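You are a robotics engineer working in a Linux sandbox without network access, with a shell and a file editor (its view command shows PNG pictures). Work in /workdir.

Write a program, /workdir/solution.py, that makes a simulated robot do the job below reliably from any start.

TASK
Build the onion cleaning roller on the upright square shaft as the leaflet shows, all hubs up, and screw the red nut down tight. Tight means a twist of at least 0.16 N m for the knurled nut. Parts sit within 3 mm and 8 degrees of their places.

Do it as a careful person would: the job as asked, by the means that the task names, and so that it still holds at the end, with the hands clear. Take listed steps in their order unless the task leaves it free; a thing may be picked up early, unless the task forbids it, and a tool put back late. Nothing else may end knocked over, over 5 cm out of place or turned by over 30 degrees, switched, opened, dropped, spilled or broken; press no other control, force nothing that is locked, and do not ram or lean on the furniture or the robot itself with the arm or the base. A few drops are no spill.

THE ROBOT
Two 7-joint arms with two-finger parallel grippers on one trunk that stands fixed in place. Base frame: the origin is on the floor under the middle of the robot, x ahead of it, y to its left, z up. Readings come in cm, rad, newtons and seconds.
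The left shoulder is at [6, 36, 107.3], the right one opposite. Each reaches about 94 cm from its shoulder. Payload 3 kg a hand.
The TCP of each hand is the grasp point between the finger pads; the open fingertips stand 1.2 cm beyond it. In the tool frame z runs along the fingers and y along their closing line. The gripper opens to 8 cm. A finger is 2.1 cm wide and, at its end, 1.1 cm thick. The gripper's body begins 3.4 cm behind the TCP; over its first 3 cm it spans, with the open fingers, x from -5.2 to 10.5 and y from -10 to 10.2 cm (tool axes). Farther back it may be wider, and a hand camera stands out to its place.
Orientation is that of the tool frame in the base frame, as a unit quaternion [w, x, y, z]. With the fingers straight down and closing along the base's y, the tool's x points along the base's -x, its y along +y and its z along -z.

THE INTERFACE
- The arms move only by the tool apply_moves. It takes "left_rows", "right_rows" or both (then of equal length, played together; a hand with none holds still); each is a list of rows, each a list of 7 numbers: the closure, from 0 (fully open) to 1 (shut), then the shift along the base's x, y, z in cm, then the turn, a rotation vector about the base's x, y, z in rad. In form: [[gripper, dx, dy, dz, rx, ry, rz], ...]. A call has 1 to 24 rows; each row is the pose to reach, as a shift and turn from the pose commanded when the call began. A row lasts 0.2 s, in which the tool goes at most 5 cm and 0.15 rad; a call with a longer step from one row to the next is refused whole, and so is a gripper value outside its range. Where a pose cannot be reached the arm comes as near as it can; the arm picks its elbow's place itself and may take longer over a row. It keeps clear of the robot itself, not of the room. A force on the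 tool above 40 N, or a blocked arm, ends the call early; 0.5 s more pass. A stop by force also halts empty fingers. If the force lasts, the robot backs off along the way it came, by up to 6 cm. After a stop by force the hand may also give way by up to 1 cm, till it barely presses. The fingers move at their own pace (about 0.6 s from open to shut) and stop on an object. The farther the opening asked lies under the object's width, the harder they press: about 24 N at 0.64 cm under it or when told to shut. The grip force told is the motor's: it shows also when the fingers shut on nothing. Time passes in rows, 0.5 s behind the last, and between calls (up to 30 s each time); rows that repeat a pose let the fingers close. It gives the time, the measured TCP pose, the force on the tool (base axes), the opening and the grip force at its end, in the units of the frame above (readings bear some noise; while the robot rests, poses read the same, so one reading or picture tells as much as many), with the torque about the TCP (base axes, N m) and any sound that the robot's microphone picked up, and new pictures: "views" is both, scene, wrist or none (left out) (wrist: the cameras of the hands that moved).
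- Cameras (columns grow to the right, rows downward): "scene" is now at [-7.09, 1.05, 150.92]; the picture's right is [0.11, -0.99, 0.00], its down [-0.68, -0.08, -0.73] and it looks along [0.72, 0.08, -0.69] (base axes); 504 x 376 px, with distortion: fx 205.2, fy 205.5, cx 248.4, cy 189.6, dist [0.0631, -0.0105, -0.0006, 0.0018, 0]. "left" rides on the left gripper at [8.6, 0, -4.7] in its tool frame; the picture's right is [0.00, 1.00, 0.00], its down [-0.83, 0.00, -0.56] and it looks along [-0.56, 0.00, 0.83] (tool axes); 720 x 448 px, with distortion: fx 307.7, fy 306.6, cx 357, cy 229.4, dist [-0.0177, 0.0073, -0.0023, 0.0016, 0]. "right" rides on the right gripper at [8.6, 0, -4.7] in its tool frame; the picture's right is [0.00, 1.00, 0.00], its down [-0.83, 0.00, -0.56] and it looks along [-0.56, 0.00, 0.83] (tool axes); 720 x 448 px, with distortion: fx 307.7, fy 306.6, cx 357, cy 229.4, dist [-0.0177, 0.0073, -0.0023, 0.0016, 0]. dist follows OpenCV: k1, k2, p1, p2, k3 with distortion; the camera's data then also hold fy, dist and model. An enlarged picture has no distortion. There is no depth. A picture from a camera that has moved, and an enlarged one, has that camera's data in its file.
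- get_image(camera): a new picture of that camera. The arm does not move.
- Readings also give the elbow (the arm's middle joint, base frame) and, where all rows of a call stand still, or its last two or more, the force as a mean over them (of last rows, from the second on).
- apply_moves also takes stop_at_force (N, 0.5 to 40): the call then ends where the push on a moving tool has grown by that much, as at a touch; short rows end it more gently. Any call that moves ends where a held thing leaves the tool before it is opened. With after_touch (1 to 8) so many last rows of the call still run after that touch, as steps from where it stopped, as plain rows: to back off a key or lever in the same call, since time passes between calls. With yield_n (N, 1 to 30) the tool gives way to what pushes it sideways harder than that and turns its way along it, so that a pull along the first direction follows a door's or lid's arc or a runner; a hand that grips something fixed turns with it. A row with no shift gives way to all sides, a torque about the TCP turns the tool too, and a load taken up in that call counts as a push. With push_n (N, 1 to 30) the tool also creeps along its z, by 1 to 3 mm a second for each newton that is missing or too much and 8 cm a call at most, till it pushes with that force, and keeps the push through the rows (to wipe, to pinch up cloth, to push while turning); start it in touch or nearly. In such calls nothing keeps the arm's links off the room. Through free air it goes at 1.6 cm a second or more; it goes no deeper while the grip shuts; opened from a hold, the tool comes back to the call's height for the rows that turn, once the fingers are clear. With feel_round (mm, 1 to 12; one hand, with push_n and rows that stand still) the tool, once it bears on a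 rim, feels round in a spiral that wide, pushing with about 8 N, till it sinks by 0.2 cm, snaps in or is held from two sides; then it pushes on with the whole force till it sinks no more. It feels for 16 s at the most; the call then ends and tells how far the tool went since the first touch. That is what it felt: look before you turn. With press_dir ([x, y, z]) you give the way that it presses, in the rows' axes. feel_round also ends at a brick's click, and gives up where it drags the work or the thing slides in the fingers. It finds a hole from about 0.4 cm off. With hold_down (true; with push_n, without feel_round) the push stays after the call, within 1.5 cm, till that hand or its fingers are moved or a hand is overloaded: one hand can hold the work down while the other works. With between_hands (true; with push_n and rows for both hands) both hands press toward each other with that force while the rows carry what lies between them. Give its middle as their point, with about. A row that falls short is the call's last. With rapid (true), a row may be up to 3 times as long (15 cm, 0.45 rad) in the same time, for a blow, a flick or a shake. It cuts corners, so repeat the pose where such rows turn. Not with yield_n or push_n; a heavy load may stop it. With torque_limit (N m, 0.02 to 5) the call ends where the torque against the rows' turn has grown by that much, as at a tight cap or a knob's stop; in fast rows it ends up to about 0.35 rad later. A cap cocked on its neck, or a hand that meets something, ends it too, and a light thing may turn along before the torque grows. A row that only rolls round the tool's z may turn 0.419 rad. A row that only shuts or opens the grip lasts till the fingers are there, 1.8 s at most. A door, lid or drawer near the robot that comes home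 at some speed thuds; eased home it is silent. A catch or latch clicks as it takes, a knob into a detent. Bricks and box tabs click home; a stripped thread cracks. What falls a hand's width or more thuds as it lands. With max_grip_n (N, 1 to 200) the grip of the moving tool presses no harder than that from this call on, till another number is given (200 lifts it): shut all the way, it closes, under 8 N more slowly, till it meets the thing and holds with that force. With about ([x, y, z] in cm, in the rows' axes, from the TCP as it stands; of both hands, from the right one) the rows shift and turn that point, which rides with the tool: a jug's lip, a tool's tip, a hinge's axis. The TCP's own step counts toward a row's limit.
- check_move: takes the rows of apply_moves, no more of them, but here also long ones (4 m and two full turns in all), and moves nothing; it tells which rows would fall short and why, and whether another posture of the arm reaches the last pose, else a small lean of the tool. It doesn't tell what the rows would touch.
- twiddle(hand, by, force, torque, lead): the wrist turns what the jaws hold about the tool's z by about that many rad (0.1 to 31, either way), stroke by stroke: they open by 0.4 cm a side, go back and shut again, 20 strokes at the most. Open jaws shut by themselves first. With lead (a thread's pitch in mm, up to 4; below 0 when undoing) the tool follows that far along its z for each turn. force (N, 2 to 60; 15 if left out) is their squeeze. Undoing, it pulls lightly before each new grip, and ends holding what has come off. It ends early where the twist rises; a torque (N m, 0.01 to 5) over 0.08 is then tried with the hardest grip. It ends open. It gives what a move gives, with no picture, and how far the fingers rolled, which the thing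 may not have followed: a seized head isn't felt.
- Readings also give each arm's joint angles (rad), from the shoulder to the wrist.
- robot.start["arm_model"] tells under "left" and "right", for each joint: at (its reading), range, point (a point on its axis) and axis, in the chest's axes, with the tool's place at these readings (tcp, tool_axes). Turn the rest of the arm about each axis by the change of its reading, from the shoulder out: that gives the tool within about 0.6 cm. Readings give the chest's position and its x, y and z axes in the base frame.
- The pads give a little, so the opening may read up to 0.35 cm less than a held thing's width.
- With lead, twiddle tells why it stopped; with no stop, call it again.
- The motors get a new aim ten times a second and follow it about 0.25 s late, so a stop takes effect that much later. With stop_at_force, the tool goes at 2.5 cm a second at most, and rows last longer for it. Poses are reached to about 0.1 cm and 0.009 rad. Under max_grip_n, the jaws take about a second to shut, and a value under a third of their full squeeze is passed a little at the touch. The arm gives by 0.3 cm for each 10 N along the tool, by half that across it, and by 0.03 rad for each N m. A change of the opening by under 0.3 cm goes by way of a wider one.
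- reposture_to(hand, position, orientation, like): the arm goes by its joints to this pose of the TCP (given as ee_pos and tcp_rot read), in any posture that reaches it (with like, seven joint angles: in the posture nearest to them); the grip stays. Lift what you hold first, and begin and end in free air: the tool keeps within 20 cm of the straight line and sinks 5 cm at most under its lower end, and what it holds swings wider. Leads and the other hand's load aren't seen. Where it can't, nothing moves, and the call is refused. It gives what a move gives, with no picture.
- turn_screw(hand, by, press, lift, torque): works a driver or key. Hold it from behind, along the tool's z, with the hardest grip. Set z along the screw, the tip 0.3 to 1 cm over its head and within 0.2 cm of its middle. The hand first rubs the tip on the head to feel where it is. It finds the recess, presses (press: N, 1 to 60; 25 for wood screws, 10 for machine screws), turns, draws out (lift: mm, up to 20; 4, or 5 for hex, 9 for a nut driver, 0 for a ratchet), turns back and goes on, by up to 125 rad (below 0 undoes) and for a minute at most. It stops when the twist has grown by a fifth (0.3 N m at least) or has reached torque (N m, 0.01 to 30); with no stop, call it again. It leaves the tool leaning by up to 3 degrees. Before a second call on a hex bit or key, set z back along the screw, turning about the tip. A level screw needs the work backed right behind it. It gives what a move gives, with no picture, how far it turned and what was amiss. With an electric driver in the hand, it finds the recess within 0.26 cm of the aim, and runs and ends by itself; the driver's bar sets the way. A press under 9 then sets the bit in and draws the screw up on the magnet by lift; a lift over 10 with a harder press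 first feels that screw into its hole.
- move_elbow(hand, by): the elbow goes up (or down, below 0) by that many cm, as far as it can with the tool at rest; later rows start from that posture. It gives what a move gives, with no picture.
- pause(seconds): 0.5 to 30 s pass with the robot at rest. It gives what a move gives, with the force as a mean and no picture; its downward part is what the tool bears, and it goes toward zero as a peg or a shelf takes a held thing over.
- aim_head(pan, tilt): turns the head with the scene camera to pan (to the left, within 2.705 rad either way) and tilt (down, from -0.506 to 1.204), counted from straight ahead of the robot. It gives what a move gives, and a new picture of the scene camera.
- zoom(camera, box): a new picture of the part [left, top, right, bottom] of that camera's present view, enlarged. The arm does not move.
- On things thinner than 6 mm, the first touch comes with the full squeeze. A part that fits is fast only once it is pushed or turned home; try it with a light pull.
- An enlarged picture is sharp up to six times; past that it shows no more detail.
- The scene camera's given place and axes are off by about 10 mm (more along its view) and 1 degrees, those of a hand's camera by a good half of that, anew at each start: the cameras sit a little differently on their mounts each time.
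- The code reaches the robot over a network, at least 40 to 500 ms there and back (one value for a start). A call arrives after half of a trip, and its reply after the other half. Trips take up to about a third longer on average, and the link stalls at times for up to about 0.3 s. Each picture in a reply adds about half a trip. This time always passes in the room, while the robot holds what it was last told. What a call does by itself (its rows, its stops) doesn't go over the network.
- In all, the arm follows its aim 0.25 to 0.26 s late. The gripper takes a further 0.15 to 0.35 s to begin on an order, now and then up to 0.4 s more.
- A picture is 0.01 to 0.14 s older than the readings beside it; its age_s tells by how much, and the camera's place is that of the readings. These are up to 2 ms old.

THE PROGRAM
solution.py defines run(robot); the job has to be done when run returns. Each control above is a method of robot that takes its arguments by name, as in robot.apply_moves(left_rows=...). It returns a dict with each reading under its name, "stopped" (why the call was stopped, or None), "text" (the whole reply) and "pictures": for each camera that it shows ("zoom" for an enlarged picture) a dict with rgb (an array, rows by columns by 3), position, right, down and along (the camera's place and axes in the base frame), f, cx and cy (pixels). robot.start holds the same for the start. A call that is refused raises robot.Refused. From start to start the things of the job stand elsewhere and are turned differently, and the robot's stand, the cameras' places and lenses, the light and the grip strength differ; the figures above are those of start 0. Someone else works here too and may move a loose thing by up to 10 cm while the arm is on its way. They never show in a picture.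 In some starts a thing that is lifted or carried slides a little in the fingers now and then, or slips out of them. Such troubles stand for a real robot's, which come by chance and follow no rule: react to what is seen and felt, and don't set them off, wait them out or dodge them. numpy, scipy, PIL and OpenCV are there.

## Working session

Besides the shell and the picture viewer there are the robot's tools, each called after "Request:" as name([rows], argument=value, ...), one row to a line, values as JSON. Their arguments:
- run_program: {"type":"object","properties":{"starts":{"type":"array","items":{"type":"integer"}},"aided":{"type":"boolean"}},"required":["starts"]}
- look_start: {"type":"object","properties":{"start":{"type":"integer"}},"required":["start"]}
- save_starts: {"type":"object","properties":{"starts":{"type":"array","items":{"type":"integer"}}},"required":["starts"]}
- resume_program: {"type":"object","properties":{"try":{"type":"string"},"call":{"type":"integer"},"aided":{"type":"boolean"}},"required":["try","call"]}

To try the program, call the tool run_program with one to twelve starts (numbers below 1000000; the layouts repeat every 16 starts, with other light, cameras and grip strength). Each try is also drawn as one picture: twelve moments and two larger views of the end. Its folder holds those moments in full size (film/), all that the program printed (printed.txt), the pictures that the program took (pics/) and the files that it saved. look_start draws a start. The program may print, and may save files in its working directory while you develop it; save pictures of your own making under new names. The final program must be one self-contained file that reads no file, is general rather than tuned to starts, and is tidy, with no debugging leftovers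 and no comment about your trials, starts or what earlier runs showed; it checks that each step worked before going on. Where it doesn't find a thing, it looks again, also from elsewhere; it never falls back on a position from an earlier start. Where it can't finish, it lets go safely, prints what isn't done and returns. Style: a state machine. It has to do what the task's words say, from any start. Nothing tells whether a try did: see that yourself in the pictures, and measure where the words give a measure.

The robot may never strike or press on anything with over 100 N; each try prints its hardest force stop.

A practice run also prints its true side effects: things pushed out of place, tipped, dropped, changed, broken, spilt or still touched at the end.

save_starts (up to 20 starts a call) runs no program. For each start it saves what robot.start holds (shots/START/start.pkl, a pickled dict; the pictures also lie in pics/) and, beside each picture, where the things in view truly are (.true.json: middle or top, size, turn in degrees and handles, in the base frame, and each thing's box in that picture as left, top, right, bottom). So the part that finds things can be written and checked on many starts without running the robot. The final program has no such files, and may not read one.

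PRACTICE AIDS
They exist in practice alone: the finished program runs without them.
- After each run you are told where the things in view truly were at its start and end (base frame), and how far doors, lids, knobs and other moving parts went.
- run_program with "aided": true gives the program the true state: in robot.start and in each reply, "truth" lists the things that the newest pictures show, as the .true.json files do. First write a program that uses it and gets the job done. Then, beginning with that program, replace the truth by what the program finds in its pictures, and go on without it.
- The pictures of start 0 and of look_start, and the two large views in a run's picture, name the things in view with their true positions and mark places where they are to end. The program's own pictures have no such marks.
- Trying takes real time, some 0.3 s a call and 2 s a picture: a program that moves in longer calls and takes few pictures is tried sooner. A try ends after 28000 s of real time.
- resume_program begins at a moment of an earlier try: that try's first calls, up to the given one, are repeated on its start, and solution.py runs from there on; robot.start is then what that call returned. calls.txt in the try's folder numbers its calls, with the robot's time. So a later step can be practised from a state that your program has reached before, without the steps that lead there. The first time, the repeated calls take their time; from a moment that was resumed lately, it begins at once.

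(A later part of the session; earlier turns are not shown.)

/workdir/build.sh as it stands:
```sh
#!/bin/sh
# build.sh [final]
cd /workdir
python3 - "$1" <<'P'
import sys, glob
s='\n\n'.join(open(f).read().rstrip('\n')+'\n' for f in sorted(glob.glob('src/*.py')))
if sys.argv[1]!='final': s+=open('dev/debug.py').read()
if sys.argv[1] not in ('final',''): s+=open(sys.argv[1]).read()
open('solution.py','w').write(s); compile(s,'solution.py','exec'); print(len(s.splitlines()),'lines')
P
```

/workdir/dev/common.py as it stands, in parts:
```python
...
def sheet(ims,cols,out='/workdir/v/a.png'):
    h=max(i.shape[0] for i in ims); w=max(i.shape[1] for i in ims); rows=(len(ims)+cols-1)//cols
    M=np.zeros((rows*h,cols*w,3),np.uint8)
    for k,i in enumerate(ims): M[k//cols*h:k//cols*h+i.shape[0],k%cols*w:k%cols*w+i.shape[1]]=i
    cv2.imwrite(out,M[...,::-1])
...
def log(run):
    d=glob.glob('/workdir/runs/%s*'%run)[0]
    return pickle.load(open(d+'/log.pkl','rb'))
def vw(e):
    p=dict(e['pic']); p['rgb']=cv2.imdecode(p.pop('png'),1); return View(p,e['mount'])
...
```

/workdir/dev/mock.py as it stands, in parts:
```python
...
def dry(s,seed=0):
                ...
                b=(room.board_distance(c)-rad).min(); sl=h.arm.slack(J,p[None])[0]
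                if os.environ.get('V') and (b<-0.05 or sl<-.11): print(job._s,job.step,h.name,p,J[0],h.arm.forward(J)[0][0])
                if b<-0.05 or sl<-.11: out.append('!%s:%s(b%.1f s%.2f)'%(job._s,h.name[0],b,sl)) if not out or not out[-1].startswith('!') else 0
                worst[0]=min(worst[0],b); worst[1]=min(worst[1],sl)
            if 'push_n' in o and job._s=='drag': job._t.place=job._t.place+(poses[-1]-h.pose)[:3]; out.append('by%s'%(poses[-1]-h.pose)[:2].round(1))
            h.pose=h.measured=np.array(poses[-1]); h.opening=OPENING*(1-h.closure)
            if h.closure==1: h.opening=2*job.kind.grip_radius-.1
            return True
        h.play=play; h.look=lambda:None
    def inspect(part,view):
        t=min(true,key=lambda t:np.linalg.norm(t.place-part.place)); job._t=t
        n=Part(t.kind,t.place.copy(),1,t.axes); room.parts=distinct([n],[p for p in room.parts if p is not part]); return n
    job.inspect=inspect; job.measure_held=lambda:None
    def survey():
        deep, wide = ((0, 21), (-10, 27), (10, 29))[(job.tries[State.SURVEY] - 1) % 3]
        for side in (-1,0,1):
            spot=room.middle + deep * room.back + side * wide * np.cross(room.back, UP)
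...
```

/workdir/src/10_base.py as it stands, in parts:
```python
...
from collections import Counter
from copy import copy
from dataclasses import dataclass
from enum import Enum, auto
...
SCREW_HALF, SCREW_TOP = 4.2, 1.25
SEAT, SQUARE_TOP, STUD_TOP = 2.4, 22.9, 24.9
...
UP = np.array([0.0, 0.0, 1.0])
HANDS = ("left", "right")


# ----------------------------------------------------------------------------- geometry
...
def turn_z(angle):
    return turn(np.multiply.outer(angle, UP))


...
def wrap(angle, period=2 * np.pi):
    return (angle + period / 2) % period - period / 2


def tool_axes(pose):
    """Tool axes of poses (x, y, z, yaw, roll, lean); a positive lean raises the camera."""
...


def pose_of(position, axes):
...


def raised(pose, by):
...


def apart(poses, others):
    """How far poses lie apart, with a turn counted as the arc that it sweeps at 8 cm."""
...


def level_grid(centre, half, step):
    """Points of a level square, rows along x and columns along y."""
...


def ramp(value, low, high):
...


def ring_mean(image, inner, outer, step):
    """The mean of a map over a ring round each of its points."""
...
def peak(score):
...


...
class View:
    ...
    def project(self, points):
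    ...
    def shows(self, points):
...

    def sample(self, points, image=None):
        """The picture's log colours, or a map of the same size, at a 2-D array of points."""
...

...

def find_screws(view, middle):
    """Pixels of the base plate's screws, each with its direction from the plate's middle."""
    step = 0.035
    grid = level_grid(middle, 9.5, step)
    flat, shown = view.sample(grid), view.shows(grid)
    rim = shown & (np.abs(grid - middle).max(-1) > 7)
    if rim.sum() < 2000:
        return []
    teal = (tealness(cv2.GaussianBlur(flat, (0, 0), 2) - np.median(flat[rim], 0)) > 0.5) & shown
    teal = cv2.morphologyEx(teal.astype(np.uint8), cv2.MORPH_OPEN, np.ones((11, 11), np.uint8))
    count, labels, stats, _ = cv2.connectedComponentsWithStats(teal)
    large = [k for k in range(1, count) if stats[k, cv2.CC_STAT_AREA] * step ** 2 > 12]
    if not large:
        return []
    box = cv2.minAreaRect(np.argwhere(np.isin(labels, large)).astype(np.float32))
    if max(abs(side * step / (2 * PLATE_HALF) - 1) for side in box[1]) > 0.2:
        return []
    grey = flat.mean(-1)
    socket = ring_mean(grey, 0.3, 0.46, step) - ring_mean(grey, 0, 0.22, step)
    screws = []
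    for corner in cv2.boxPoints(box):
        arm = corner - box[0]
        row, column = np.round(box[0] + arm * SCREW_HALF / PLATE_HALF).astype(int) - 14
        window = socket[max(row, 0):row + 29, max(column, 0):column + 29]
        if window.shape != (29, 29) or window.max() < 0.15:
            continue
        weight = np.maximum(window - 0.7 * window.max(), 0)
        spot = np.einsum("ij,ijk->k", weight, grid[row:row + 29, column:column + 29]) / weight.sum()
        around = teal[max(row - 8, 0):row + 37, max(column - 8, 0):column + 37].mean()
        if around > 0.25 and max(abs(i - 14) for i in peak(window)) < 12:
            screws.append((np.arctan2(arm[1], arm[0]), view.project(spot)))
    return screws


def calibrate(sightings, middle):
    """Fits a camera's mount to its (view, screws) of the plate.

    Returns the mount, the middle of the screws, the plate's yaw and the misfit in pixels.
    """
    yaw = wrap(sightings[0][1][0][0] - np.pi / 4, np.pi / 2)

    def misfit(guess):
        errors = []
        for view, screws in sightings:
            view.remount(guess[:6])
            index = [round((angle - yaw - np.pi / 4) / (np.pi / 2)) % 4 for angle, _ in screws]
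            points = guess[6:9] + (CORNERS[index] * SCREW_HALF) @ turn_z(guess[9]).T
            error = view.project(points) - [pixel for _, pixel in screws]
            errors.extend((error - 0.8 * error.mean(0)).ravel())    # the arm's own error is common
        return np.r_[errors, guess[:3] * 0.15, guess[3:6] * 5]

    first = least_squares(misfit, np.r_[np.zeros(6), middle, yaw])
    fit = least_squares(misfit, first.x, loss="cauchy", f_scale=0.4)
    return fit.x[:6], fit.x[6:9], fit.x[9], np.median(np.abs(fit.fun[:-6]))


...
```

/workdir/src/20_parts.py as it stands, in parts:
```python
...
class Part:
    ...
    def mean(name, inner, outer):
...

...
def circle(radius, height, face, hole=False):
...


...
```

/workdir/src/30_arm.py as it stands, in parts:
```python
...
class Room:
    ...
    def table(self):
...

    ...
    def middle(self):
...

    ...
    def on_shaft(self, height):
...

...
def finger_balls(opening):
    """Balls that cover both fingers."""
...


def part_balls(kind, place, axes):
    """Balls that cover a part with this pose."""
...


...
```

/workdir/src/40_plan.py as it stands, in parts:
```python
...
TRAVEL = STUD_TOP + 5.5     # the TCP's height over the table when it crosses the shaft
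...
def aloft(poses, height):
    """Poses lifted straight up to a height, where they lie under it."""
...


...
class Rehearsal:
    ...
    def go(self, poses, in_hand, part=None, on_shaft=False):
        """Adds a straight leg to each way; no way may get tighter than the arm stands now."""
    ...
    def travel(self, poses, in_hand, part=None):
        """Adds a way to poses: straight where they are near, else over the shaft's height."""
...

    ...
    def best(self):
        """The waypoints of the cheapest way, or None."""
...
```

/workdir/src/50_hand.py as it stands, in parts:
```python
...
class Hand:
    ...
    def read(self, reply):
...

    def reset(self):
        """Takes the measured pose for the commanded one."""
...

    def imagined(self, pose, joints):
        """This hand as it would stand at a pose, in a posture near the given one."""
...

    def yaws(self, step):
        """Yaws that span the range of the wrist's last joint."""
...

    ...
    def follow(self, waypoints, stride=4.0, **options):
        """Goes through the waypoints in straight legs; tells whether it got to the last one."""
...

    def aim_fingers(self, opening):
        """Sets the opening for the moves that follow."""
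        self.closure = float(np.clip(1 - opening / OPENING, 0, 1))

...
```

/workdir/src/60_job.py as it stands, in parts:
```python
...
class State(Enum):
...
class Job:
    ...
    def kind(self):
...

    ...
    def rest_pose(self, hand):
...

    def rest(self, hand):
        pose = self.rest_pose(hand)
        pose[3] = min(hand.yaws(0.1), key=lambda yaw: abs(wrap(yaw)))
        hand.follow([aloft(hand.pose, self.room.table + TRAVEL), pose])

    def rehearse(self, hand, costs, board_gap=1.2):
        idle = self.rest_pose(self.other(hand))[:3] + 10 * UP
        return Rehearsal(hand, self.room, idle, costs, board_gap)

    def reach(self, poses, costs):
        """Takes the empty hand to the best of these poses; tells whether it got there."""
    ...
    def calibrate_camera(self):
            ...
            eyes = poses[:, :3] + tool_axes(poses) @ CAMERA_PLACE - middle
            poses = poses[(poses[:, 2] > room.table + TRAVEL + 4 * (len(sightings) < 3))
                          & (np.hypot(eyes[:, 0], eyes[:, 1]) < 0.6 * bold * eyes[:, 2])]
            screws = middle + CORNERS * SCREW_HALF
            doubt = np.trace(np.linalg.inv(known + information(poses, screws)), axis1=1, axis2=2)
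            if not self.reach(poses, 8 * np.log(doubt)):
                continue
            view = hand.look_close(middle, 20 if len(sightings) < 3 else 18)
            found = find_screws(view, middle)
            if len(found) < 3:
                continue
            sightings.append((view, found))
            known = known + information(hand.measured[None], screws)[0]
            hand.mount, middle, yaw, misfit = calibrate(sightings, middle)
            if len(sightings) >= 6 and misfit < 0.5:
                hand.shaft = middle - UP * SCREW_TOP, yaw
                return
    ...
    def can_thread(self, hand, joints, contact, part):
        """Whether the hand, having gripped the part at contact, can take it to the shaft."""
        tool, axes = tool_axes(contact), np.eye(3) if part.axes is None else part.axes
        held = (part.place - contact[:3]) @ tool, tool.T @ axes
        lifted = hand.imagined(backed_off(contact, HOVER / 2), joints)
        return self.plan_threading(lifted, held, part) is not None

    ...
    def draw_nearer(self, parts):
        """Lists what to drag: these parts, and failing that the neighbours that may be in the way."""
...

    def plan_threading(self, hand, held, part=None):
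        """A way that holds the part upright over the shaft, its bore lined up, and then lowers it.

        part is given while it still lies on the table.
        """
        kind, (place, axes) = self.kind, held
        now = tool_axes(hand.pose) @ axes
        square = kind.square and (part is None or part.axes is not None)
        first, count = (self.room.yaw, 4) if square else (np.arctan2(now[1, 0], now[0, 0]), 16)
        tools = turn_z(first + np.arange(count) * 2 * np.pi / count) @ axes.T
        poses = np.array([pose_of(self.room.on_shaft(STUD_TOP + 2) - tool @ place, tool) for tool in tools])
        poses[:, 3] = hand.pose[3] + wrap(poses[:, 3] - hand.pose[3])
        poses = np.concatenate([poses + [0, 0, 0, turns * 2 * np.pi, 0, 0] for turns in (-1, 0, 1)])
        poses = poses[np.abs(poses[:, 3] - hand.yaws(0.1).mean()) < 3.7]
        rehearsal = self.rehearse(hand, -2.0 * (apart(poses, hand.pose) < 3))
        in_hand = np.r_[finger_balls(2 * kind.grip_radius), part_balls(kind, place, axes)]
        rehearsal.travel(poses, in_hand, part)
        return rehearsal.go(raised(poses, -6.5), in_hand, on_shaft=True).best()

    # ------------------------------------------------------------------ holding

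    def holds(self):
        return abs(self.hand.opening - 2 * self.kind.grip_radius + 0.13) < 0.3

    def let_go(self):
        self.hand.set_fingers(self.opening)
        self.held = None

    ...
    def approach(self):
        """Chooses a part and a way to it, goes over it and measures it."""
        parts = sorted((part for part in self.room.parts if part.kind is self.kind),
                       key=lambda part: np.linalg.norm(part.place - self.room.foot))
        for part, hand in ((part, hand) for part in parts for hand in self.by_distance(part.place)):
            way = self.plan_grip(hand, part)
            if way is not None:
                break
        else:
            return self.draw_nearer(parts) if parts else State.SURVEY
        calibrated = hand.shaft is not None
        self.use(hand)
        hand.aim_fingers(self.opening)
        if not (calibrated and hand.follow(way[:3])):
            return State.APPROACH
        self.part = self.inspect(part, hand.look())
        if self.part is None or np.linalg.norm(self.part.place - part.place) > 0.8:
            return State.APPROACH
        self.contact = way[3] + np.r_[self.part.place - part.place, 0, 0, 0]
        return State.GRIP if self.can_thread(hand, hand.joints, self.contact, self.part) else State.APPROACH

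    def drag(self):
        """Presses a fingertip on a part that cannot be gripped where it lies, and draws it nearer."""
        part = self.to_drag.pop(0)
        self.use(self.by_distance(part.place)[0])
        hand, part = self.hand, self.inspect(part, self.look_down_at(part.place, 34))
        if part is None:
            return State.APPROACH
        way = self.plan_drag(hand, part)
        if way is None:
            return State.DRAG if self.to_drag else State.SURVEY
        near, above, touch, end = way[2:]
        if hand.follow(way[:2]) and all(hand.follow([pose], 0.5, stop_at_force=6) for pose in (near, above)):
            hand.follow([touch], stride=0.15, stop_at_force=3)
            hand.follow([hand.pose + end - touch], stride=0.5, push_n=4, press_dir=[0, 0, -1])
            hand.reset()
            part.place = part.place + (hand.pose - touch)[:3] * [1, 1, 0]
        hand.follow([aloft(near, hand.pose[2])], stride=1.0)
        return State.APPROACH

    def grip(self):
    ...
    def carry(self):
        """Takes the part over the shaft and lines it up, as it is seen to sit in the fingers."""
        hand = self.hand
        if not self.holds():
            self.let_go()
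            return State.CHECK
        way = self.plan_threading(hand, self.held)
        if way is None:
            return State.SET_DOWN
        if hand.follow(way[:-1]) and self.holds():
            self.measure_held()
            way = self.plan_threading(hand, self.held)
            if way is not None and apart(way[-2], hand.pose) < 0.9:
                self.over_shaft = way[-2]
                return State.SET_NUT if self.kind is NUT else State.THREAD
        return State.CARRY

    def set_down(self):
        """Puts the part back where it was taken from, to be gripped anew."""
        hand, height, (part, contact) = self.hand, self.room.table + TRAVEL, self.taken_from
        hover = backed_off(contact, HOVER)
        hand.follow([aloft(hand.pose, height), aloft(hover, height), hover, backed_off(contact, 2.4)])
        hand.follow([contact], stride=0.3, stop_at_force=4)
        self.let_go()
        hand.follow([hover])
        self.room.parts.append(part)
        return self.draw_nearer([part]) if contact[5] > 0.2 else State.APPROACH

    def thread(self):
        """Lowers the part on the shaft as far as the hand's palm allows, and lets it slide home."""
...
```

```bash
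cd /workdir && python3 - <<'E'
p='src/50_hand.py'; s=open(p).read()
s=s.replace('''    def aim_fingers(self, opening):''','''    def unwind(self):
        """Brings the elbow back over the arm, with the tool staying where it is."""
        x, y, z, w = Rotation.from_matrix(tool_axes(self.pose)).as_quat()
        with suppress(self.robot.Refused):
            self.read(self.robot.reposture_to(hand=self.name, position=self.pose[:3].tolist(),
                                              orientation=[w, x, y, z], like=REST_POSTURE))
            self.reset()

    def aim_fingers(self, opening):''')
open(p,'w').write(s)
p='src/10_base.py'; s=open(p).read()
s=s.replace('from copy import copy\n','from contextlib import suppress\nfrom copy import copy\n')
s=s.replace('HANDS = ("left", "right")\n','HANDS = ("left", "right")\nREST_POSTURE = [0.0, -0.55, 0.0, 2.4, 0.0, 1.3, 0.0]\n')
open(p,'w').write(s)

p='src/60_job.py'; s=open(p).read()
s=s.replace('''        hand.follow([aloft(hand.pose, self.room.table + TRAVEL), pose])
''','''        hand.follow([aloft(hand.pose, self.room.table + TRAVEL), pose])
        if abs(hand.joints[2]) > 0.3:
            hand.unwind()

    def is_resting(self, hand):
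        return np.linalg.norm((hand.pose - self.rest_pose(hand))[:3]) < 2
''')
s=s.replace('''        parts = sorted((part for part in self.room.parts if part.kind is self.kind),
                       key=lambda part: np.linalg.norm(part.place - self.room.foot))
''','''        if abs(self.hand.joints[2]) > 0.8:      # the elbow has swung far out
            self.rest(self.hand)
        parts = sorted((part for part in self.room.parts if part.kind is self.kind),
                       key=lambda part: np.linalg.norm(part.place - self.room.foot))
''')
s=s.replace('''            return self.draw_nearer(parts) if parts else State.SURVEY
''','''            if parts and not self.is_resting(self.hand):    # more may be in reach from there
                self.rest(self.hand)
                return State.APPROACH
            return self.draw_nearer(parts) if parts else State.SURVEY
''')
s=s.replace('''        hand.follow([aloft(near, hand.pose[2])], stride=1.0)
        return State.APPROACH
''','''        hand.follow([aloft(near, hand.pose[2]), way[1]], stride=2.0)
        return State.APPROACH
''')
old=s[s.index("    def plan_threading(self"):s.index("    # ------------------------------------------------------------------ holding")]
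new='''    def plan_placing(self, hand, held, target, depth, square, part=None):
        """A way that holds the part upright over a target, and then lowers it by depth.

        With square, its bore is lined up with the shaft. part is given while it lies on the table.
        """
        place, axes = held
        now = tool_axes(hand.pose) @ axes
        first, count = (self.room.yaw, 4) if square else (np.arctan2(now[1, 0], now[0, 0]), 16)
        tools = turn_z(first + np.arange(count) * 2 * np.pi / count) @ axes.T
        poses = np.array([pose_of(target - tool @ place, tool) for tool in tools])
        poses[:, 3] = hand.pose[3] + wrap(poses[:, 3] - hand.pose[3])
        poses = np.concatenate([poses + [0, 0, 0, turns * 2 * np.pi, 0, 0] for turns in (-1, 0, 1)])
        poses = poses[np.abs(poses[:, 3] - hand.yaws(0.1).mean()) < 3.7]
        in_hand = np.r_[finger_balls(2 * self.kind.grip_radius), part_balls(self.kind, place, axes)]
        rehearsal = self.rehearse(hand, -2.0 * (apart(poses, hand.pose) < 3))
        rehearsal.travel(poses, in_hand, part)
        return rehearsal.go(raised(poses, -depth), in_hand, on_shaft=depth > 5).best()

'''
new='''    def plan_placing(self, hand, held, spot=None, square=False, part=None):
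        """A way that holds the part upright over the shaft, or a spot on the table, and lowers it.

        With square, its bore is lined up with the shaft; part is given while it lies on the table.
        """
        (place, axes), on_shaft = held, spot is None
        target = self.room.on_shaft(STUD_TOP + 2) if on_shaft else spot + 3 * UP
        now = tool_axes(hand.pose) @ axes
        first, count = (self.room.yaw, 4) if square else (np.arctan2(now[1, 0], now[0, 0]), 16)
        tools = turn_z(first + np.arange(count) * 2 * np.pi / count) @ axes.T
        poses = np.array([pose_of(target - tool @ place, tool) for tool in tools])
        poses[:, 3] = hand.pose[3] + wrap(poses[:, 3] - hand.pose[3])
        poses = np.concatenate([poses + [0, 0, 0, turns * 2 * np.pi, 0, 0] for turns in (-1, 0, 1)])
        poses = poses[np.abs(poses[:, 3] - hand.yaws(0.1).mean()) < 3.7]
        in_hand = np.r_[finger_balls(2 * self.kind.grip_radius), part_balls(self.kind, place, axes)]
        rehearsal = self.rehearse(hand, -2.0 * (apart(poses, hand.pose) < 3))
        rehearsal.travel(poses, in_hand, part)
        return rehearsal.go(raised(poses, -6.5 if on_shaft else -3), in_hand, None, on_shaft).best()

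'''
s=s.replace(old,new)
s=s.replace("return self.plan_threading(lifted, held, part) is not None","square = part.kind.square and part.axes is not None\n        return self.plan_placing(lifted, held, square=square, part=part) is not None")
s=s.replace("way = self.plan_threading(hand, self.held)","way = self.plan_placing(hand, self.held, square=self.kind.square)")
old=s[s.index("        hand, height, (part, contact) = self.hand"):s.index("        self.room.parts.append(part)")]
new='''        hand, height, (part, contact) = self.hand, self.room.table + TRAVEL, self.taken_from
        way = (self.plan_placing(hand, self.held, part.place)
               or [aloft(hand.pose, height), aloft(contact, height), raised(contact, 3), contact])
        hand.follow(way[:2])
        hand.follow([way[2]], stride=0.5, stop_at_force=8)
        hand.follow([way[3]], stride=0.3, stop_at_force=4)
        self.let_go()
        hand.follow([raised(hand.pose, 3), way[1]])
        part.axes = None
'''
s=s.replace(old,new)
open(p,'w').write(s)

p='dev/mock.py'; s=open(p).read()
s=s.replace("        h.play=play;","""        def unwind(h=h):
            h.joints=h.imagined(h.pose,np.array(REST_POSTURE)).joints; out.append('U')
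        h.unwind=unwind; h.play=play;""")
open(p,'w').write(s)
E
./build.sh; cd dev; (OMP_NUM_THREADS=1 timeout 570 python3 mock.py 14 0 1 2 3 4 5 6 > /tmp/m1.txt 2>&1 &  OMP_NUM_THREADS=1 timeout 570 python3 mock.py 8 7 9 10 11 12 13 15 > /tmp/m2.txt 2>&1; wait); cat /tmp/m1.txt /tmp/m2.txt
```

```text
1563 lines
14 0 ok 93 [0.87 0.01] A4 DRAG4[ 90. -11.] by[-4.9  1.1] A4 U A8 DRAG8[ 93. -44.] DRAG8[ 92. -25.] by[-8. -0.] A8 U A8 DRAG8[ 93. -44.] by[-1.6  4.7] A8 A8 DRAG8[ 91. -39.] DRAG8[ 84. -25.] by[-8. -0.] A8 U A8 DRAG8[ 91. -39.] by[-0.4  5. ] A8 A9 U 15:[ 36. -26.]0.45
0 0 ok 33 [1.68 0.02] 
1 0 ok 31 [2.05 0.29] U 14:[ 90. -26.]0.45
2 0 ok 26 [2.55 0.13] U U
3 0 ok 23 [1.98 0.13] 8:[92. 30.]0.45 14:[ 92. -26.]0.45
4 0 ok 22 [1.48 0.01] U U 14:[ 91. -24.]0.60 U
5 0 ok 23 [2.65 0.06] U U
6 0 ok 24 [2.09 0.15] 6:[80. 11.]0.45 U U
8 0 ok 37 [0.68 0.15] U A8 DRAG8[94. 31.] by[-7.7 -2.1] A8 14:[ 90. -26.]0.45
7 0 ok 32 [2.74 0.18] U 8:[92. 33.]0.45
9 0 ok 32 [1.36 0.03] U 2:[81.  7.]0.60 U 8:[92. 34.]0.45 U
10 0 ok 31 [2.4  0.18] 8:[92. 33.]0.45
11 0 ok 31 [1.36 0.06] 1:[81. -2.]0.45 8:[93. 34.]0.45
12 0 ok 24 [1.43 0.02] 1:[79. -2.]0.45 U U
13 0 ok 23 [1.65 0.1 ] U 8:[91. 31.]0.60 U 14:[ 88. -26.]0.60
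15 0 ok 34 [2.71 0.1 ] 1:[80.  8.]0.60 8:[90. 44.]0.60 U 15:[ 74. -18.]0.60
```

```bash
cd /workdir && cat > dev/sum.sh <<'E'
#!/bin/sh
# sum.sh RUN : condensed course of a try
for d in /workdir/runs/$1*; do
L=$d/log.txt; [ -f $L ] || continue
echo "== $d"
awk '/^ *[0-9]+ +[0-9.]+ [A-Z_]+ [0-9]/{s=substr($3,1,2); if($3=="SET_DOWN")s="SD"; if($3=="SET_NUT")s="SN"; a[$4]=a[$4] " " s; if(!($4 in t))t[$4]=$2} END{for(i=0;i<16;i++) if(a[i]!=" AP GR CA TH CH" && a[i]!="") printf "%d(%d):%s | ", i,t[i],a[i]; print ""}' $L
grep "stopped in\|Traceback\|Error" $L | grep -v "changed by as much\|it sank and bears" | sed 's/ e \[.*q \[[^]]*\]//' | cut -c1-230
grep "twiddle\|reposture" $L | sed 's/{.*}//' | cut -c1-110 | tr '\n' ';'; echo
echo "touches: $(grep -c 'changed by as much' $L)"; cat $d/printed.txt | tail -3
done
E
chmod +x dev/sum.sh; dev/sum.sh 012; ./build.sh
```

```text
== /workdir/runs/012_start8
0(0): FI SU AP GR CA CA CH SU AP GR CA TH CH | 1(187): AP AP GR CA TH CH | 8(454): AP GR CA SD AP DR AP GR CA TH CH | 11(633): AP AP AP SU AP GR CA TH CH | 15(817): AP GR CA SN TI CH | 
  50  122.7    move right 17 {} [71.9, -10.07, 104.2] stopped in row 10 (right hand): the held thing left the tool; the commanded pose is now the measured one thud
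 339  915.7    twiddle  None t: 915.7 | fingers rolled: 20.246 | strokes: 7; 340  980.4    twiddle  None t: 980.4 | fingers rolled: 15.708 | strokes: 6; 341 1005.9    twiddle  the twist at the wrist rose to the torque asked for t: 1005.9 | fingers rolled: 1.518 ;
touches: 6
calls 345 sim 1013.9 real 993 cpu 150
1563 lines
```

Request:
run_program(starts=[14,2], aided=true)

```text
start 14: the program ran to its end; ended at 84 s after 35 calls; force stops 0; side effects: none; picture: runs/014_start14/film.png
truly, at the start (base frame, cm): ball bearing middle [62.8, -30.9, 74.6], turned -138.0 degrees; end flange middle [54.2, -25.4, 74.6], turned -162.0 degrees; blue star middle [77.7, -13.8, 74.9], turned -171.0 degrees; white spacer middle [54.5, -15.1, 74.5], turned 172.0 degrees; yellow star middle [90.2, -11.4, 74.9], turned -164.0 degrees; white spacer middle [48.1, -10.7, 74.5], turned 163.0 degrees; blue star middle [91.9, -25.3, 74.9], turned -162.0 degrees; white spacer middle [40.9, -8.5, 74.5], turned -168.0 degrees; yellow star middle [92.8, -43.6, 74.9], turned -179.0 degrees; white spacer middle [31.8, -10.9, 74.5], turned 169.0 degrees; blue star middle [80.9, -28.7, 74.9], turned 180.0 degrees; end flange middle [44.2, -27.2, 74.6], turned -161.0 degrees; ball bearing middle [44.0, -17.8, 74.6], turned -173.0 degrees; white spacer middle [37.4, -17.7, 74.5], turned 169.0 degrees; drive pulley middle [33.9, -38.4, 74.8], turned 167.0 degrees; knurled nut middle [36.0, -25.7, 74.8], turned -6.0 degrees
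truly, at the end (base frame, cm): ball bearing middle [62.8, -30.9, 74.6], turned -138.0 degrees; end flange middle [54.2, -25.4, 74.6], turned -162.0 degrees; blue star middle [77.7, -13.8, 74.9], turned -171.0 degrees; white spacer middle [54.5, -15.1, 74.5], turned 172.0 degrees; yellow star middle [90.2, -11.4, 74.9], turned -164.0 degrees; white spacer middle [48.1, -10.7, 74.5], turned 163.0 degrees; blue star middle [91.9, -25.3, 74.9], turned -162.0 degrees; white spacer middle [40.9, -8.5, 74.5], turned -168.0 degrees; yellow star middle [92.8, -43.6, 74.9], turned -179.0 degrees; white spacer middle [31.8, -10.9, 74.5], turned 169.0 degrees; blue star middle [80.9, -28.7, 74.9], turned 180.0 degrees; end flange middle [44.2, -27.2, 74.6], turned -161.0 degrees; ball bearing middle [44.0, -17.8, 74.6], turned -173.0 degrees; white spacer middle [37.4, -17.7, 74.5], turned 169.0 degrees; drive pulley middle [33.9, -38.4, 74.8], turned 167.0 degrees; knurled nut middle [36.0, -25.7, 74.8], turned -6.0 degrees
Not done: the right camera could not measure the shaft's base plate. Still to fit: ball bearing, end flange, blue star, white spacer, yellow star, white spacer, blue star, white spacer, yellow star, white spacer, blue star, end flange, ball bearing, white spacer, drive pulley, knurled nut.
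calls 35 sim 83.5 real 95 cpu 18

start 2: the program ran to its end; ended at 935 s after 301 calls; force stops 0; side effects: none; picture: runs/014_start2/film.png
truly, at the start (base frame, cm): ball bearing middle [68.1, -8.8, 74.6], turned -98.0 degrees; end flange middle [81.1, -8.5, 74.6], turned -105.0 degrees; blue star middle [62.2, 16.7, 74.9], turned -69.0 degrees; white spacer middle [58.6, -6.9, 74.5], turned -102.0 degrees; yellow star middle [63.3, 31.2, 74.9], turned -76.0 degrees; white spacer middle [59.8, -14.9, 74.5], turned -92.0 degrees; blue star middle [75.0, 31.0, 74.9], turned -75.0 degrees; white spacer middle [62.3, -20.2, 74.5], turned -113.0 degrees; yellow star middle [89.3, 32.8, 74.9], turned -64.0 degrees; white spacer middle [59.0, -28.6, 74.5], turned -102.0 degrees; blue star middle [75.9, 17.9, 74.9], turned -85.0 degrees; end flange middle [79.1, -17.8, 74.6], turned -93.0 degrees; ball bearing middle [70.2, -15.3, 74.6], turned -75.0 degrees; white spacer middle [66.2, -26.8, 74.5], turned -108.0 degrees; drive pulley middle [84.8, -25.9, 74.8], turned -65.0 degrees; knurled nut middle [75.4, -27.5, 74.8], turned 122.0 degrees
truly, at the end (base frame, cm): ball bearing middle [67.6, 4.0, 77.0], turned -78.0 degrees; end flange middle [67.5, 4.0, 78.2], turned -90.0 degrees; blue star middle [67.5, 4.0, 79.8], turned -90.0 degrees; white spacer middle [67.6, 4.0, 81.2], turned -102.0 degrees; yellow star middle [67.5, 4.0, 82.7], turned -90.0 degrees; white spacer middle [67.5, 4.1, 84.1], turned -72.0 degrees; blue star middle [67.5, 4.0, 91.3], turned -90.0 degrees; white spacer middle [67.5, 4.0, 87.0], turned -91.0 degrees; yellow star middle [67.5, 4.0, 88.4], turned -90.0 degrees; white spacer middle [67.4,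 4.0, 95.2], turned -80.0 degrees; blue star middle [67.5, 4.0, 85.5], turned -180.0 degrees; end flange middle [67.5, 4.0, 92.8], turned -90.0 degrees; ball bearing middle [67.5, 4.0, 94.1], turned -52.0 degrees; white spacer middle [67.5, 4.0, 89.9], turned -85.0 degrees; drive pulley middle [67.5, 4.0, 96.6], turned 0.0 degrees; knurled nut middle [67.5, 4.0, 98.2], turned 144.0 degrees
calls 301 sim 934.4 real 996 cpu 122
```

```bash
cd /workdir && dev/sum.sh 014_start2; cut -c1-200 runs/014_start14/log.txt | grep -v "   move" | head -70; cd dev; cat > t23.py <<'E'
from common import *
ims=[]
for e in log(sys.argv[1]):
    if e['f']=='find_screws':
        v=vw(e); im=v.picture['rgb'].copy()
        for a,u in e['out']: cv2.circle(im,(int(u[0]),int(u[1])),6,(255,0,0),1)
        u=v.project(e['args'][0]); cv2.circle(im,(int(u[0]),int(u[1])),4,(0,255,0),-1)
        cv2.putText(im,str(e['n']),(5,20),0,.7,(255,0,0),2); ims.append(cv2.resize(im,None,fx=.55,fy=.55,interpolation=cv2.INTER_AREA))
sheet(ims[:12],3)
E
python3 t23.py 014_start14
```

```text
== /workdir/runs/014_start2
0(0): FI SU AP GR AP AP GR CA TH CH | 15(715): AP GR CA SN TI CH | 
  88  212.5    reposture_to  None t: 212.5; 295  812.8    twiddle  None t: 812.8 | fingers rolled: 20.769 | strokes: 7; 296  877.7    twiddle  None t: 877.7 | fingers rolled: 15.708 | strokes: 6; 297  925.4    twiddle  the twist at the wrist rose to the torque asked for t: 925.4 | fingers rolled: 4.817 |;
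touches: 1
calls 301 sim 934.4 real 996 cpu 122
   0    0.0 FIND_SHAFT 0 ball bearing
   0    0.0   find_plate [ 64.  -17.5  74. ] 2.2
   0    0.0   find_board [ 66.   -37.    73.     4.63] 6.9
   1   12.1    plan 22 / 32 (1.5, array([ 59.69, -17.22, 108.5 ,   0.6 ,   0.01,   0.17]))
   3   15.1   screws 0
   3   15.1    plan 27 / 33 (1.5, array([ 66.67, -21.14, 109.87,   0.99,  -0.14,  -0.08]))
   5   18.4   screws 0
   5   18.4    plan 25 / 37 (1.5, array([ 70.84, -20.96, 109.6 ,   1.19,  -0.25,  -0.02]))
   7   21.3   screws 0
   7   21.3    plan 19 / 29 (1.5, array([ 65.66, -18.62, 108.86,   2.29,  -0.11,   0.05]))
   9   25.4   screws 2
   9   25.4    plan 17 / 19 (1.5, array([ 52.9 , -14.2 , 108.6 ,   1.37,   0.24,   0.22]))
  11   29.5   screws 3
  11   29.5   calibrate (array([-0.  , -0.  ,  0.  ,  0.01, -0.01, -0.  ]), array([ 63.92, -17.57,  75.48]), -0.0008719520808147098, 0.0032040477580134548) 0.0
  11   29.5    plan 65 / 89 (1.5, array([ 70.4 , -29.01, 109.04,   0.37,  -0.14,   0.09]))
  13   33.8   screws 0
  13   33.8    plan 68 / 100 (1.5, array([ 67.35, -24.6 , 111.76,   0.56,  -0.27,  -0.08]))
  15   36.8   screws 0
  15   36.8    plan 75 / 99 (1.5, array([ 60.56, -26.16, 115.64,   0.45,  -0.33,  -0.05]))
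  17   39.7   screws 0
  17   39.7    plan 53 / 80 (1.5, array([ 56.97, -25.57, 108.78,  -0.14,  -0.04,   0.3 ]))
  19   43.7   screws 3
  19   43.7   calibrate (array([-0.13,  0.1 ,  0.04,  0.01, -0.01, -0.  ]), array([ 64.05, -17.48,  75.44]), 0.0013537231856335314, 0.005131622371974724) 0.1
  19   43.7    plan 57 / 106 (1.5, array([ 66.74, -23.32, 113.47,   1.6 ,  -0.54,   0.14]))
  21   49.3   screws 0
  21   49.3    plan 75 / 132 (1.5, array([ 67.03, -31.16, 115.74,   0.6 ,   0.49,  -0.  ]))
  23   54.0   screws 0
  23   54.0    plan 72 / 104 (1.5, array([ 57.56, -22.62, 107.61,   0.54,  -0.58,  -0.2 ]))
  25   58.2   screws 3
  25   58.2   calibrate (array([-0.16, -0.04,  0.25,  0.01, -0.01, -0.  ]), array([ 64.02, -17.53,  75.21]), -0.0005301280961749737, 0.02830183422654689) 0.1
  25   58.2    plan 115 / 174 (1.5, array([ 64.42, -20.23, 104.24,  -0.06,   0.12,  -0.06]))
  27   62.6   screws 0
  27   62.6    plan 107 / 171 (1.5, array([ 66.42, -22.27, 104.61,   2.6 ,   0.38,  -0.28]))
  30   70.4   screws 2
  30   70.4    plan 116 / 170 (1.5, array([ 63.84, -17.63, 103.42,   1.29,   0.43,   0.05]))
  32   75.7   screws 2
  32   75.7    plan 116 / 165 (1.5, array([ 52.86, -26.45, 116.96,   0.58,  -0.38,  -0.02]))
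  34   79.9   screws 3
  34   79.9   calibrate (array([-0.18,  0.01,  0.25,  0.01, -0.01, -0.  ]), array([ 64.01, -17.51,  75.2 ]), 0.00044651202098906285, 0.06883168950437835) 0.1
```

View /workdir/v/a.png

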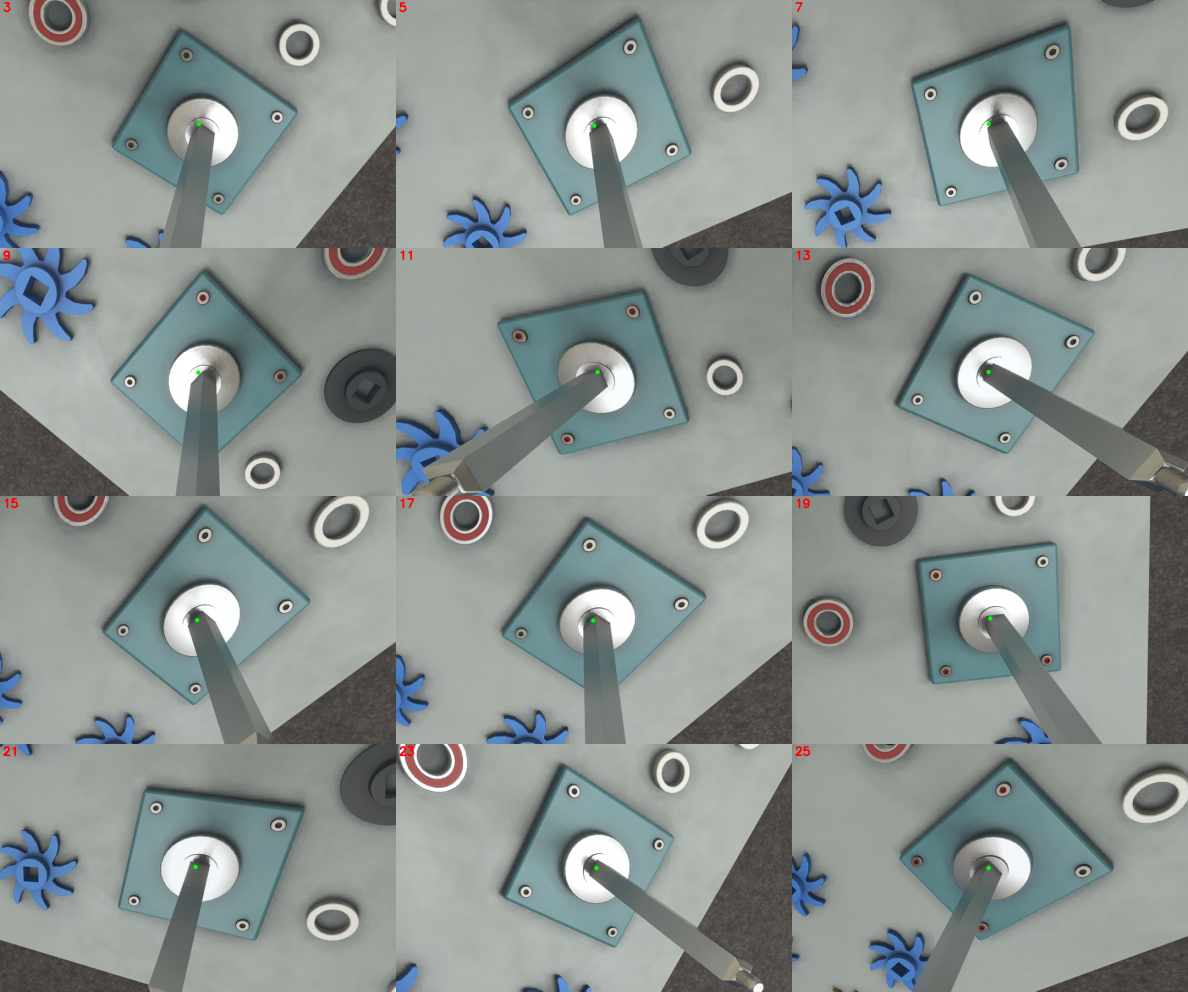

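```bash
cd /workdir && cp src/10_base.py /tmp/10_base_old.py && python3 - <<'E'
p='src/10_base.py'; s=open(p).read()
old=s[s.index("def find_screws"):s.index("def calibrate")]
new='''def find_screws(view, middle):
    """Pixels of three or four of the base plate's screws, each with its direction from the middle."""
    step = 0.035
    grid = level_grid(middle, 9.5, step)
    flat, shown = view.sample(grid), view.shows(grid)
    radius = np.linalg.norm(grid - middle, axis=-1)
    zones = shown & (radius > 8), shown & (np.abs(radius - 4.1) < 0.9)
    if min(zone.sum() for zone in zones) < 2000:
        return []
    green, grey = cv2.GaussianBlur(flat[..., 1] - flat[..., 0], (0, 0), 2), flat.mean(-1)
    table, plate = (np.median(green[zone]) for zone in zones)
    teal = ramp((green - table) / max(plate - table, 0.05), 0.25, 0.45) * shown
    socket = ring_mean(grey, 0.3, 0.46, step) - ring_mean(grey, 0, 0.22, step)
    socket *= ring_mean(np.uint8(ring_mean(teal, 0.65, 0.95, step) > 0.75) * np.float32(1), 0, 0.1, step) > 0.1
    spots = []
    while socket.max() > 0.15 and len(spots) < 4:
        offset = np.linalg.norm(grid - grid[peak(socket)], axis=-1)
        weight = np.maximum(socket - 0.7 * socket.max(), 0) * (offset < 0.4)
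        spots.append(np.einsum("ij,ijk->k", weight, grid) / weight.sum())
        socket *= offset > 7
    if len(spots) < 3:
        return []
    ends = max(((one, other) for one in spots for other in spots), key=lambda pair: np.linalg.norm(pair[0] - pair[1]))
    arms = spots - np.mean(ends, 0)
    if np.abs(np.linalg.norm(arms, axis=1) / (SCREW_HALF * np.sqrt(2)) - 1).max() > 0.12:
        return []
    return [(np.arctan2(arm[1], arm[0]), view.project(spot)) for arm, spot in zip(arms, spots)]


'''
new=new.replace("    socket *= ring_mean(np.uint8(ring_mean(teal, 0.65, 0.95, step) > 0.75) * np.float32(1), 0, 0.1, step) > 0.1\n","    socket *= cv2.dilate(np.uint8(ring_mean(teal, 0.65, 0.95, step) > 0.75), np.ones((9, 9)))\n")
s=s.replace(old,new); open(p,'w').write(s)
E
cd dev; cat > t24.py <<'E'
from common import *
for run in sys.argv[1:]:
    row=[]; sight={}
    for e in log(run):
        if e['f']=='find_screws':
            v=vw(e); out=find_screws(v,e['args'][0])
            d=[min(np.linalg.norm(u-w) for _,w in out) for _,u in e['out']] if out else []
            row.append('%d>%d%s'%(len(e['out']),len(out),'(%.1f)'%max(d) if d else ''))
            if out: sight.setdefault(e['hand'],[]).append((v,out)); m=e['args'][0]
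    print(run,' '.join(row))
    for h,s in sight.items(): r=calibrate(s[:6],m); print('   ',h,r[0][:3],np.degrees(r[0][3:]),r[1],round(r[2],3),round(r[3],2))
E
python3 t24.py 014_start14 014_start2 012_start8 010_start1 010_start5 008_start0
```

```text
014_start14 0>4 0>4 0>4 2>3(0.0) 3>4(0.0) 0>4 0>4 0>3 3>4(0.0) 0>4 0>4 3>4(1.0) 0>4 2>3(0.0) 2>4(0.0) 3>4(7.5)
    right [-0.13 -0.04  0.26] [ 0.44 -0.38 -0.08] [ 64.01 -17.5   75.2 ] -0.0 0.04
014_start2 4>4(0.0) 3>3(0.0) 4>4(0.0) 4>4(0.0) 4>4(0.0) 4>4(0.0) 4>4(0.0) 2>3(0.0) 3>3(0.0) 4>4(0.0) 2>4(0.0) 2>3(0.0) 3>3(0.0) 3>4(0.0) 1>4(0.0) 2>3(0.0) 2>4(0.0) 2>3(0.0) 2>4(0.0) 3>4(0.0)
    left [-0.25  0.27  0.62] [ 0.07 -0.28 -0.22] [67.53  4.06 75.24] -0.001 0.04
    right [0.45 0.39 1.14] [0.44 0.04 0.13] [67.49  4.01 75.22] -0.0 0.07
012_start8 4>4(0.0) 4>4(0.0) 4>4(0.0) 4>4(0.0) 4>4(0.0) 4>4(0.0) 4>3(175.9) 2>3(0.0) 2>3(0.0) 0>3 4>4(0.0) 2>3(0.0) 4>4(0.0) 3>4(0.0) 4>4(0.0) 4>4(0.0)
    left [ 0.24 -0.08  0.01] [ 0.31 -0.13  0.08] [67.48  3.96 75.24] 0.001 0.07
    right [ 0.11 -0.25 -0.31] [ 0.27 -0.32  0.68] [67.54  3.96 75.23] -0.0 0.04
010_start1 4>4(0.0) 4>4(0.0) 0>4 3>3(0.0) 4>4(0.0) 4>4(0.0) 4>4(0.0) 4>4(0.0) 0>4 2>4(0.0) 0>3 4>4(0.0) 2>3(0.0) 4>4(0.0) 4>4(0.0) 3>4(0.0) 0>4 4>4(0.0)
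    left [-0.3  -0.1   0.57] [-0.04 -0.13 -0.03] [67.56  4.01 75.24] -0.001 0.05
    right [ 0.35  0.72 -0.01] [0.04 0.04 0.13] [67.49  4.05 75.26] -0.001 0.04
010_start5 4>4(0.0) 4>4(0.0) 4>4(0.0) 3>3(0.0)
    left [-0.08  0.22 -0.94] [ 0.38  0.28 -0.27] [67.43  4.01 75.23] -0.0 0.04
008_start0 4>4(0.0) 4>4(0.0) 2>3(0.0) 3>3(0.0) 4>4(0.0) 4>4(0.0) 4>4(0.0) 4>4(1.3) 4>4(0.0) 4>4(0.0) 2>4(0.0) 4>4(0.0) 4>4(0.0) 4>4(0.0)
    left [-0.41  0.04  0.34] [-0.63 -0.83  0.77] [67.51  4.03 75.21] 0.0 0.05
    right [0.25 0.41 0.79] [0.14 0.09 0.14] [67.48  4.01 75.24] 0.0 0.08
```

```bash
cd /workdir && awk '$2>=95 && $2<=150' runs/014_start2/log.txt | cut -c1-230 | head -50; grep -A3 -B2 reposture runs/014_start2/log.txt | cut -c1-200
```

```text
  39   98.1    move right 10 {} [73.65, -6.14, 104.54] e [ 0.   -0.02  0.08  0.02  0.02  0.09] F [0.3, -0.5, 0.1] w 8.0 q [-0.08  0.9   0.9   1.03 -0.59  1.52 -2.67]  
  40   98.1   screws 2
  40   98.1    plan 69 / 158 (1.5, array([ 64.85,   2.61, 105.75,   2.82,  -0.07,   0.09]))
  41  101.7    move right 8 {} [64.94, 2.61, 105.62] e [ 0.08  0.01 -0.1   0.09 -0.25  0.08] F [0.3, -0.2, -0.2] w 8.0 q [-0.13  0.64  0.94  1.5  -0.59  1.17 -1.92]  
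  42  101.7   screws 2
  42  101.7    plan 47 / 160 (1.5, array([ 67.76,  -0.83, 104.73,   3.62,   0.44,   0.02]))
  43  105.8    move right 11 {} [67.82, -0.86, 104.6] e [ 0.06 -0.02 -0.12  0.18 -0.17  0.06] F [0.4, 0.2, -0.1] w 8.0 q [ 0.07  0.72  0.83  1.31 -0.93  1.5  -2.66]  
  44  105.8   screws 2
  44  105.8    plan 45 / 136 (1.5, array([ 63.43,   0.06, 105.26,   2.42,   0.3 ,  -0.04]))
  45  110.1    move right 13 {} [63.47, 0.03, 105.26] e [ 0.05 -0.01 -0.01 -0.18  0.17  0.04] F [0.3, -0.1, -0.3] w 8.0 q [ 0.14  0.81  0.76  1.05 -0.51  1.76 -1.63]  
  46  110.1   screws 3
  46  110.1   calibrate (array([0.45, 0.42, 1.11, 0.01, 0.  , 0.  ]), array([67.48,  4.01, 75.26]), -0.0008172001871508297, 0.058406703824654946) 0.1
  46  110.1    plan 73 / 150 (1.5, array([ 74.77, -12.37, 107.3 ,   2.12,   0.  ,   0.6 ]))
  47  114.2    move right 11 {} [74.92, -12.42, 107.37] e [ 0.17 -0.04  0.06  0.09  0.05 -0.08] F [0.5, 0.8, 0.3] w 8.0 q [ 0.06  0.62  0.59  1.33 -0.95  1.4  -1.33]  
  48  114.2   parts [('ball', 68.3, -8.7, 1.07), ('ball', 70.3, -15.2, 1.06), ('knurled', 75.5, -27.5, 1.0), ('drive', 84.8, -25.9, 1.0), ('white', 58.6, -6.9, 0.92), ('white', 59.8, -14.9, 0.92), ('white', 62.2, -20.2, 0.92), ('w
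  48  114.2   find_board [87.75  2.   74.01  0.07] 1.0
  48  114.2 APPROACH 0 ball bearing
  48  114.2    plan 15 / 19 (0.81, array([67.48,  4.01, 95.81,  1.97,  0.  ,  0.  ]))
  49  121.7    move right 16 {} [68.14, -8.66, 82.53] e [-0.13  0.01  0.14 -0.07 -0.1   0.26] F [0.5, 0.5, 0.5] w 5.58 q [-0.11  0.84  0.62  1.65 -0.62  0.85 -1.21]  
  50  121.7   parts [('ball', 68.2, -8.8, 1.18), ('ball', 70.3, -15.3, 0.98), ('white', 59.9, -14.9, 0.92)] 0.2
  50  121.7   fit ball bearing place [68.17 -8.87 74.01] moved [ 0.02 -0.06  0.  ] turn [0. 0. 0.] score 0.73 1.3
  50  121.7    plan 15 / 19 (0.81, array([67.48,  4.01, 95.81,  1.97,  0.  ,  0.  ]))
  50  121.7 GRIP 0 ball bearing
  51  125.6    move right 5 {} [68.0, -8.81, 77.85] e [-0.16  0.07  0.06 -0.07 -0.11  0.3 ] F [-0.2, 0.6, 0.5] w 5.58 q [-0.1   0.93  0.6   1.63 -0.68  0.8  -1.18]  
  52  128.0    move right 8 {'stop_at_force': 6} [68.16, -8.81, 75.39] e [-0.02  0.08  0.   -0.08 -0.13  0.33] F [0.0, 0.3, 0.2] w 5.58 q [-0.08  0.98  0.57  1.6  -0.7   0.78 -1.17]  
  53  129.8    move right 1 {} [68.16, -8.82, 75.39] e [-0.02  0.07  0.   -0.18 -0.06 -0.08] F [-0.3, -0.5, -0.4] w 0.0 q [-0.08  0.98  0.57  1.6  -0.7   0.78 -1.17]  
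  54  131.5    move right 1 {} [68.16, -8.82, 75.39] e [-0.02  0.07  0.   -0.18 -0.06 -0.08] F [-0.6, 0.7, -0.7] w 5.58 q [-0.08  0.98  0.57  1.6  -0.7   0.78 -1.17]  
  55  133.3    move right 5 {} [68.01, -8.76, 82.28] e [-0.18  0.14 -0.12 -0.16  0.02 -0.09] F [-0.1, 0.2, 0.2] w 5.58 q [-0.13  0.85  0.63  1.65 -0.63  0.85 -1.2 ]  
  55  133.3 APPROACH 0 ball bearing
  55  133.3    plan 15 / 19 (0.81, array([67.48,  4.01, 95.81,  1.97,  0.  ,  0.  ]))
  56  133.3   parts [('ball', 74.0, -10.5, 1.17), ('ball', 70.1, -15.2, 0.95), ('white', 59.9, -14.9, 0.92)] 0.1
  56  133.3 APPROACH 0 ball bearing
  56  133.3    plan 14 / 19 (0.81, array([67.48,  4.01, 95.81,  1.46,  0.  ,  0.  ]))
  57  140.7    move right 20 {} [73.98, -10.6, 86.31] e [-0.08 -0.03  0.23  0.02  0.09  0.13] F [0.2, 0.1, -0.4] w 5.58 q [-0.04  0.87  0.52  1.42 -0.47  0.98 -0.47]  
  58  142.3    move right 4 {} [74.17, -10.53, 82.4] e [0.11 0.03 0.02 0.03 0.1  0.14] F [-0.4, -0.4, 0.1] w 5.58 q [-0.01  0.94  0.49  1.4  -0.49  0.93 -0.47]  
  59  142.3   parts [('ball', 70.1, -15.3, 1.16), ('ball', 74.0, -10.5, 1.16), ('end', 78.9, -17.8, 0.86), ('end', 80.8, -8.5, 0.84)] 0.1
  59  142.3   fit ball bearing place [ 74.02 -10.6   74.01] moved [-0.   -0.08  0.  ] turn [0. 0. 0.] score 0.78 1.2
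  59  142.3    plan 15 / 19 (0.81, array([67.48,  4.01, 95.81,  1.46,  0.  ,  0.  ]))
  59  142.3 GRIP 0 ball bearing
  60  146.1    move right 5 {} [74.07, -10.68, 77.74] e [ 0.03 -0.04 -0.05  0.05  0.11  0.16] F [0.2, -0.4, 0.4] w 5.58 q [ 0.01  1.02  0.46  1.37 -0.51  0.87 -0.46]  
  61  148.3    move right 7 {'stop_at_force': 6} [74.02, -10.68, 75.47] e [-0.02 -0.05  0.08  0.06  0.11  0.17] F [0.3, 0.5, -0.2] w 5.58 q [ 0.02  1.06  0.45  1.35 -0.52  0.84 -0.46]  
  62  149.7    move right 1 {} [74.02, -10.68, 75.45] e [-0.02 -0.05  0.06  0.06  0.11  0.17] F [-0.1, -0.1, -0.4] w 4.03 q [ 0.02  1.06  0.45  1.35 -0.52  0.84 -0.46]  
  86  208.4    move right 20 {} [47.04, -30.74, 115.04] e [-0.02  0.05  0.02  0.06 -0.15 -0.02] F [0.1, -0.5, -0.4] w 4.37 q [-0.57 -0.55  0.58  2.31  0.29  1.33 -0.52]  
  87  210.4    move right 6 {} [44.0, -35.96, 116.55] e [-0.01  0.05  0.11 -0.01 -0.17  0.06] F [0.0, 0.0, -0.5] w 4.37 q [-0.65 -0.67  0.51  2.37  0.31  1.38 -0.31]  
  88  212.5    reposture_to {'hand': 'right', 'position': [44.0, -35.995, 116.42884003651893], 'orientation': [0.00024999516126361605, -0.006153834499262737, 0.9999810337318271, 3.84895755024815e-08],
  88  212.5    plan 15 / 19 (1.5, array([67.48,  4.01, 96.61, -0.16,  0.  ,  0.  ]))
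  89  215.0    move right 4 {} [44.0, -36.0, 116.33] e [ 0.    0.   -0.08  0.34  0.12 -0.  ] F [-0.4, -0.4, 0.3] w 4.37 q [ 0.   -0.57 -0.    2.38  0.    1.33 -0.01]  
  90  219.4    move left 18 {} [62.28, 16.7, 83.16] e [-0.06 -0.05 -0.   -0.05  0.08  0.28] F [0.5, -0.4, 0.2] w 4.6 q [ 0.35  0.5  -0.02  2.05  0.02  0.6   0.16]  
```

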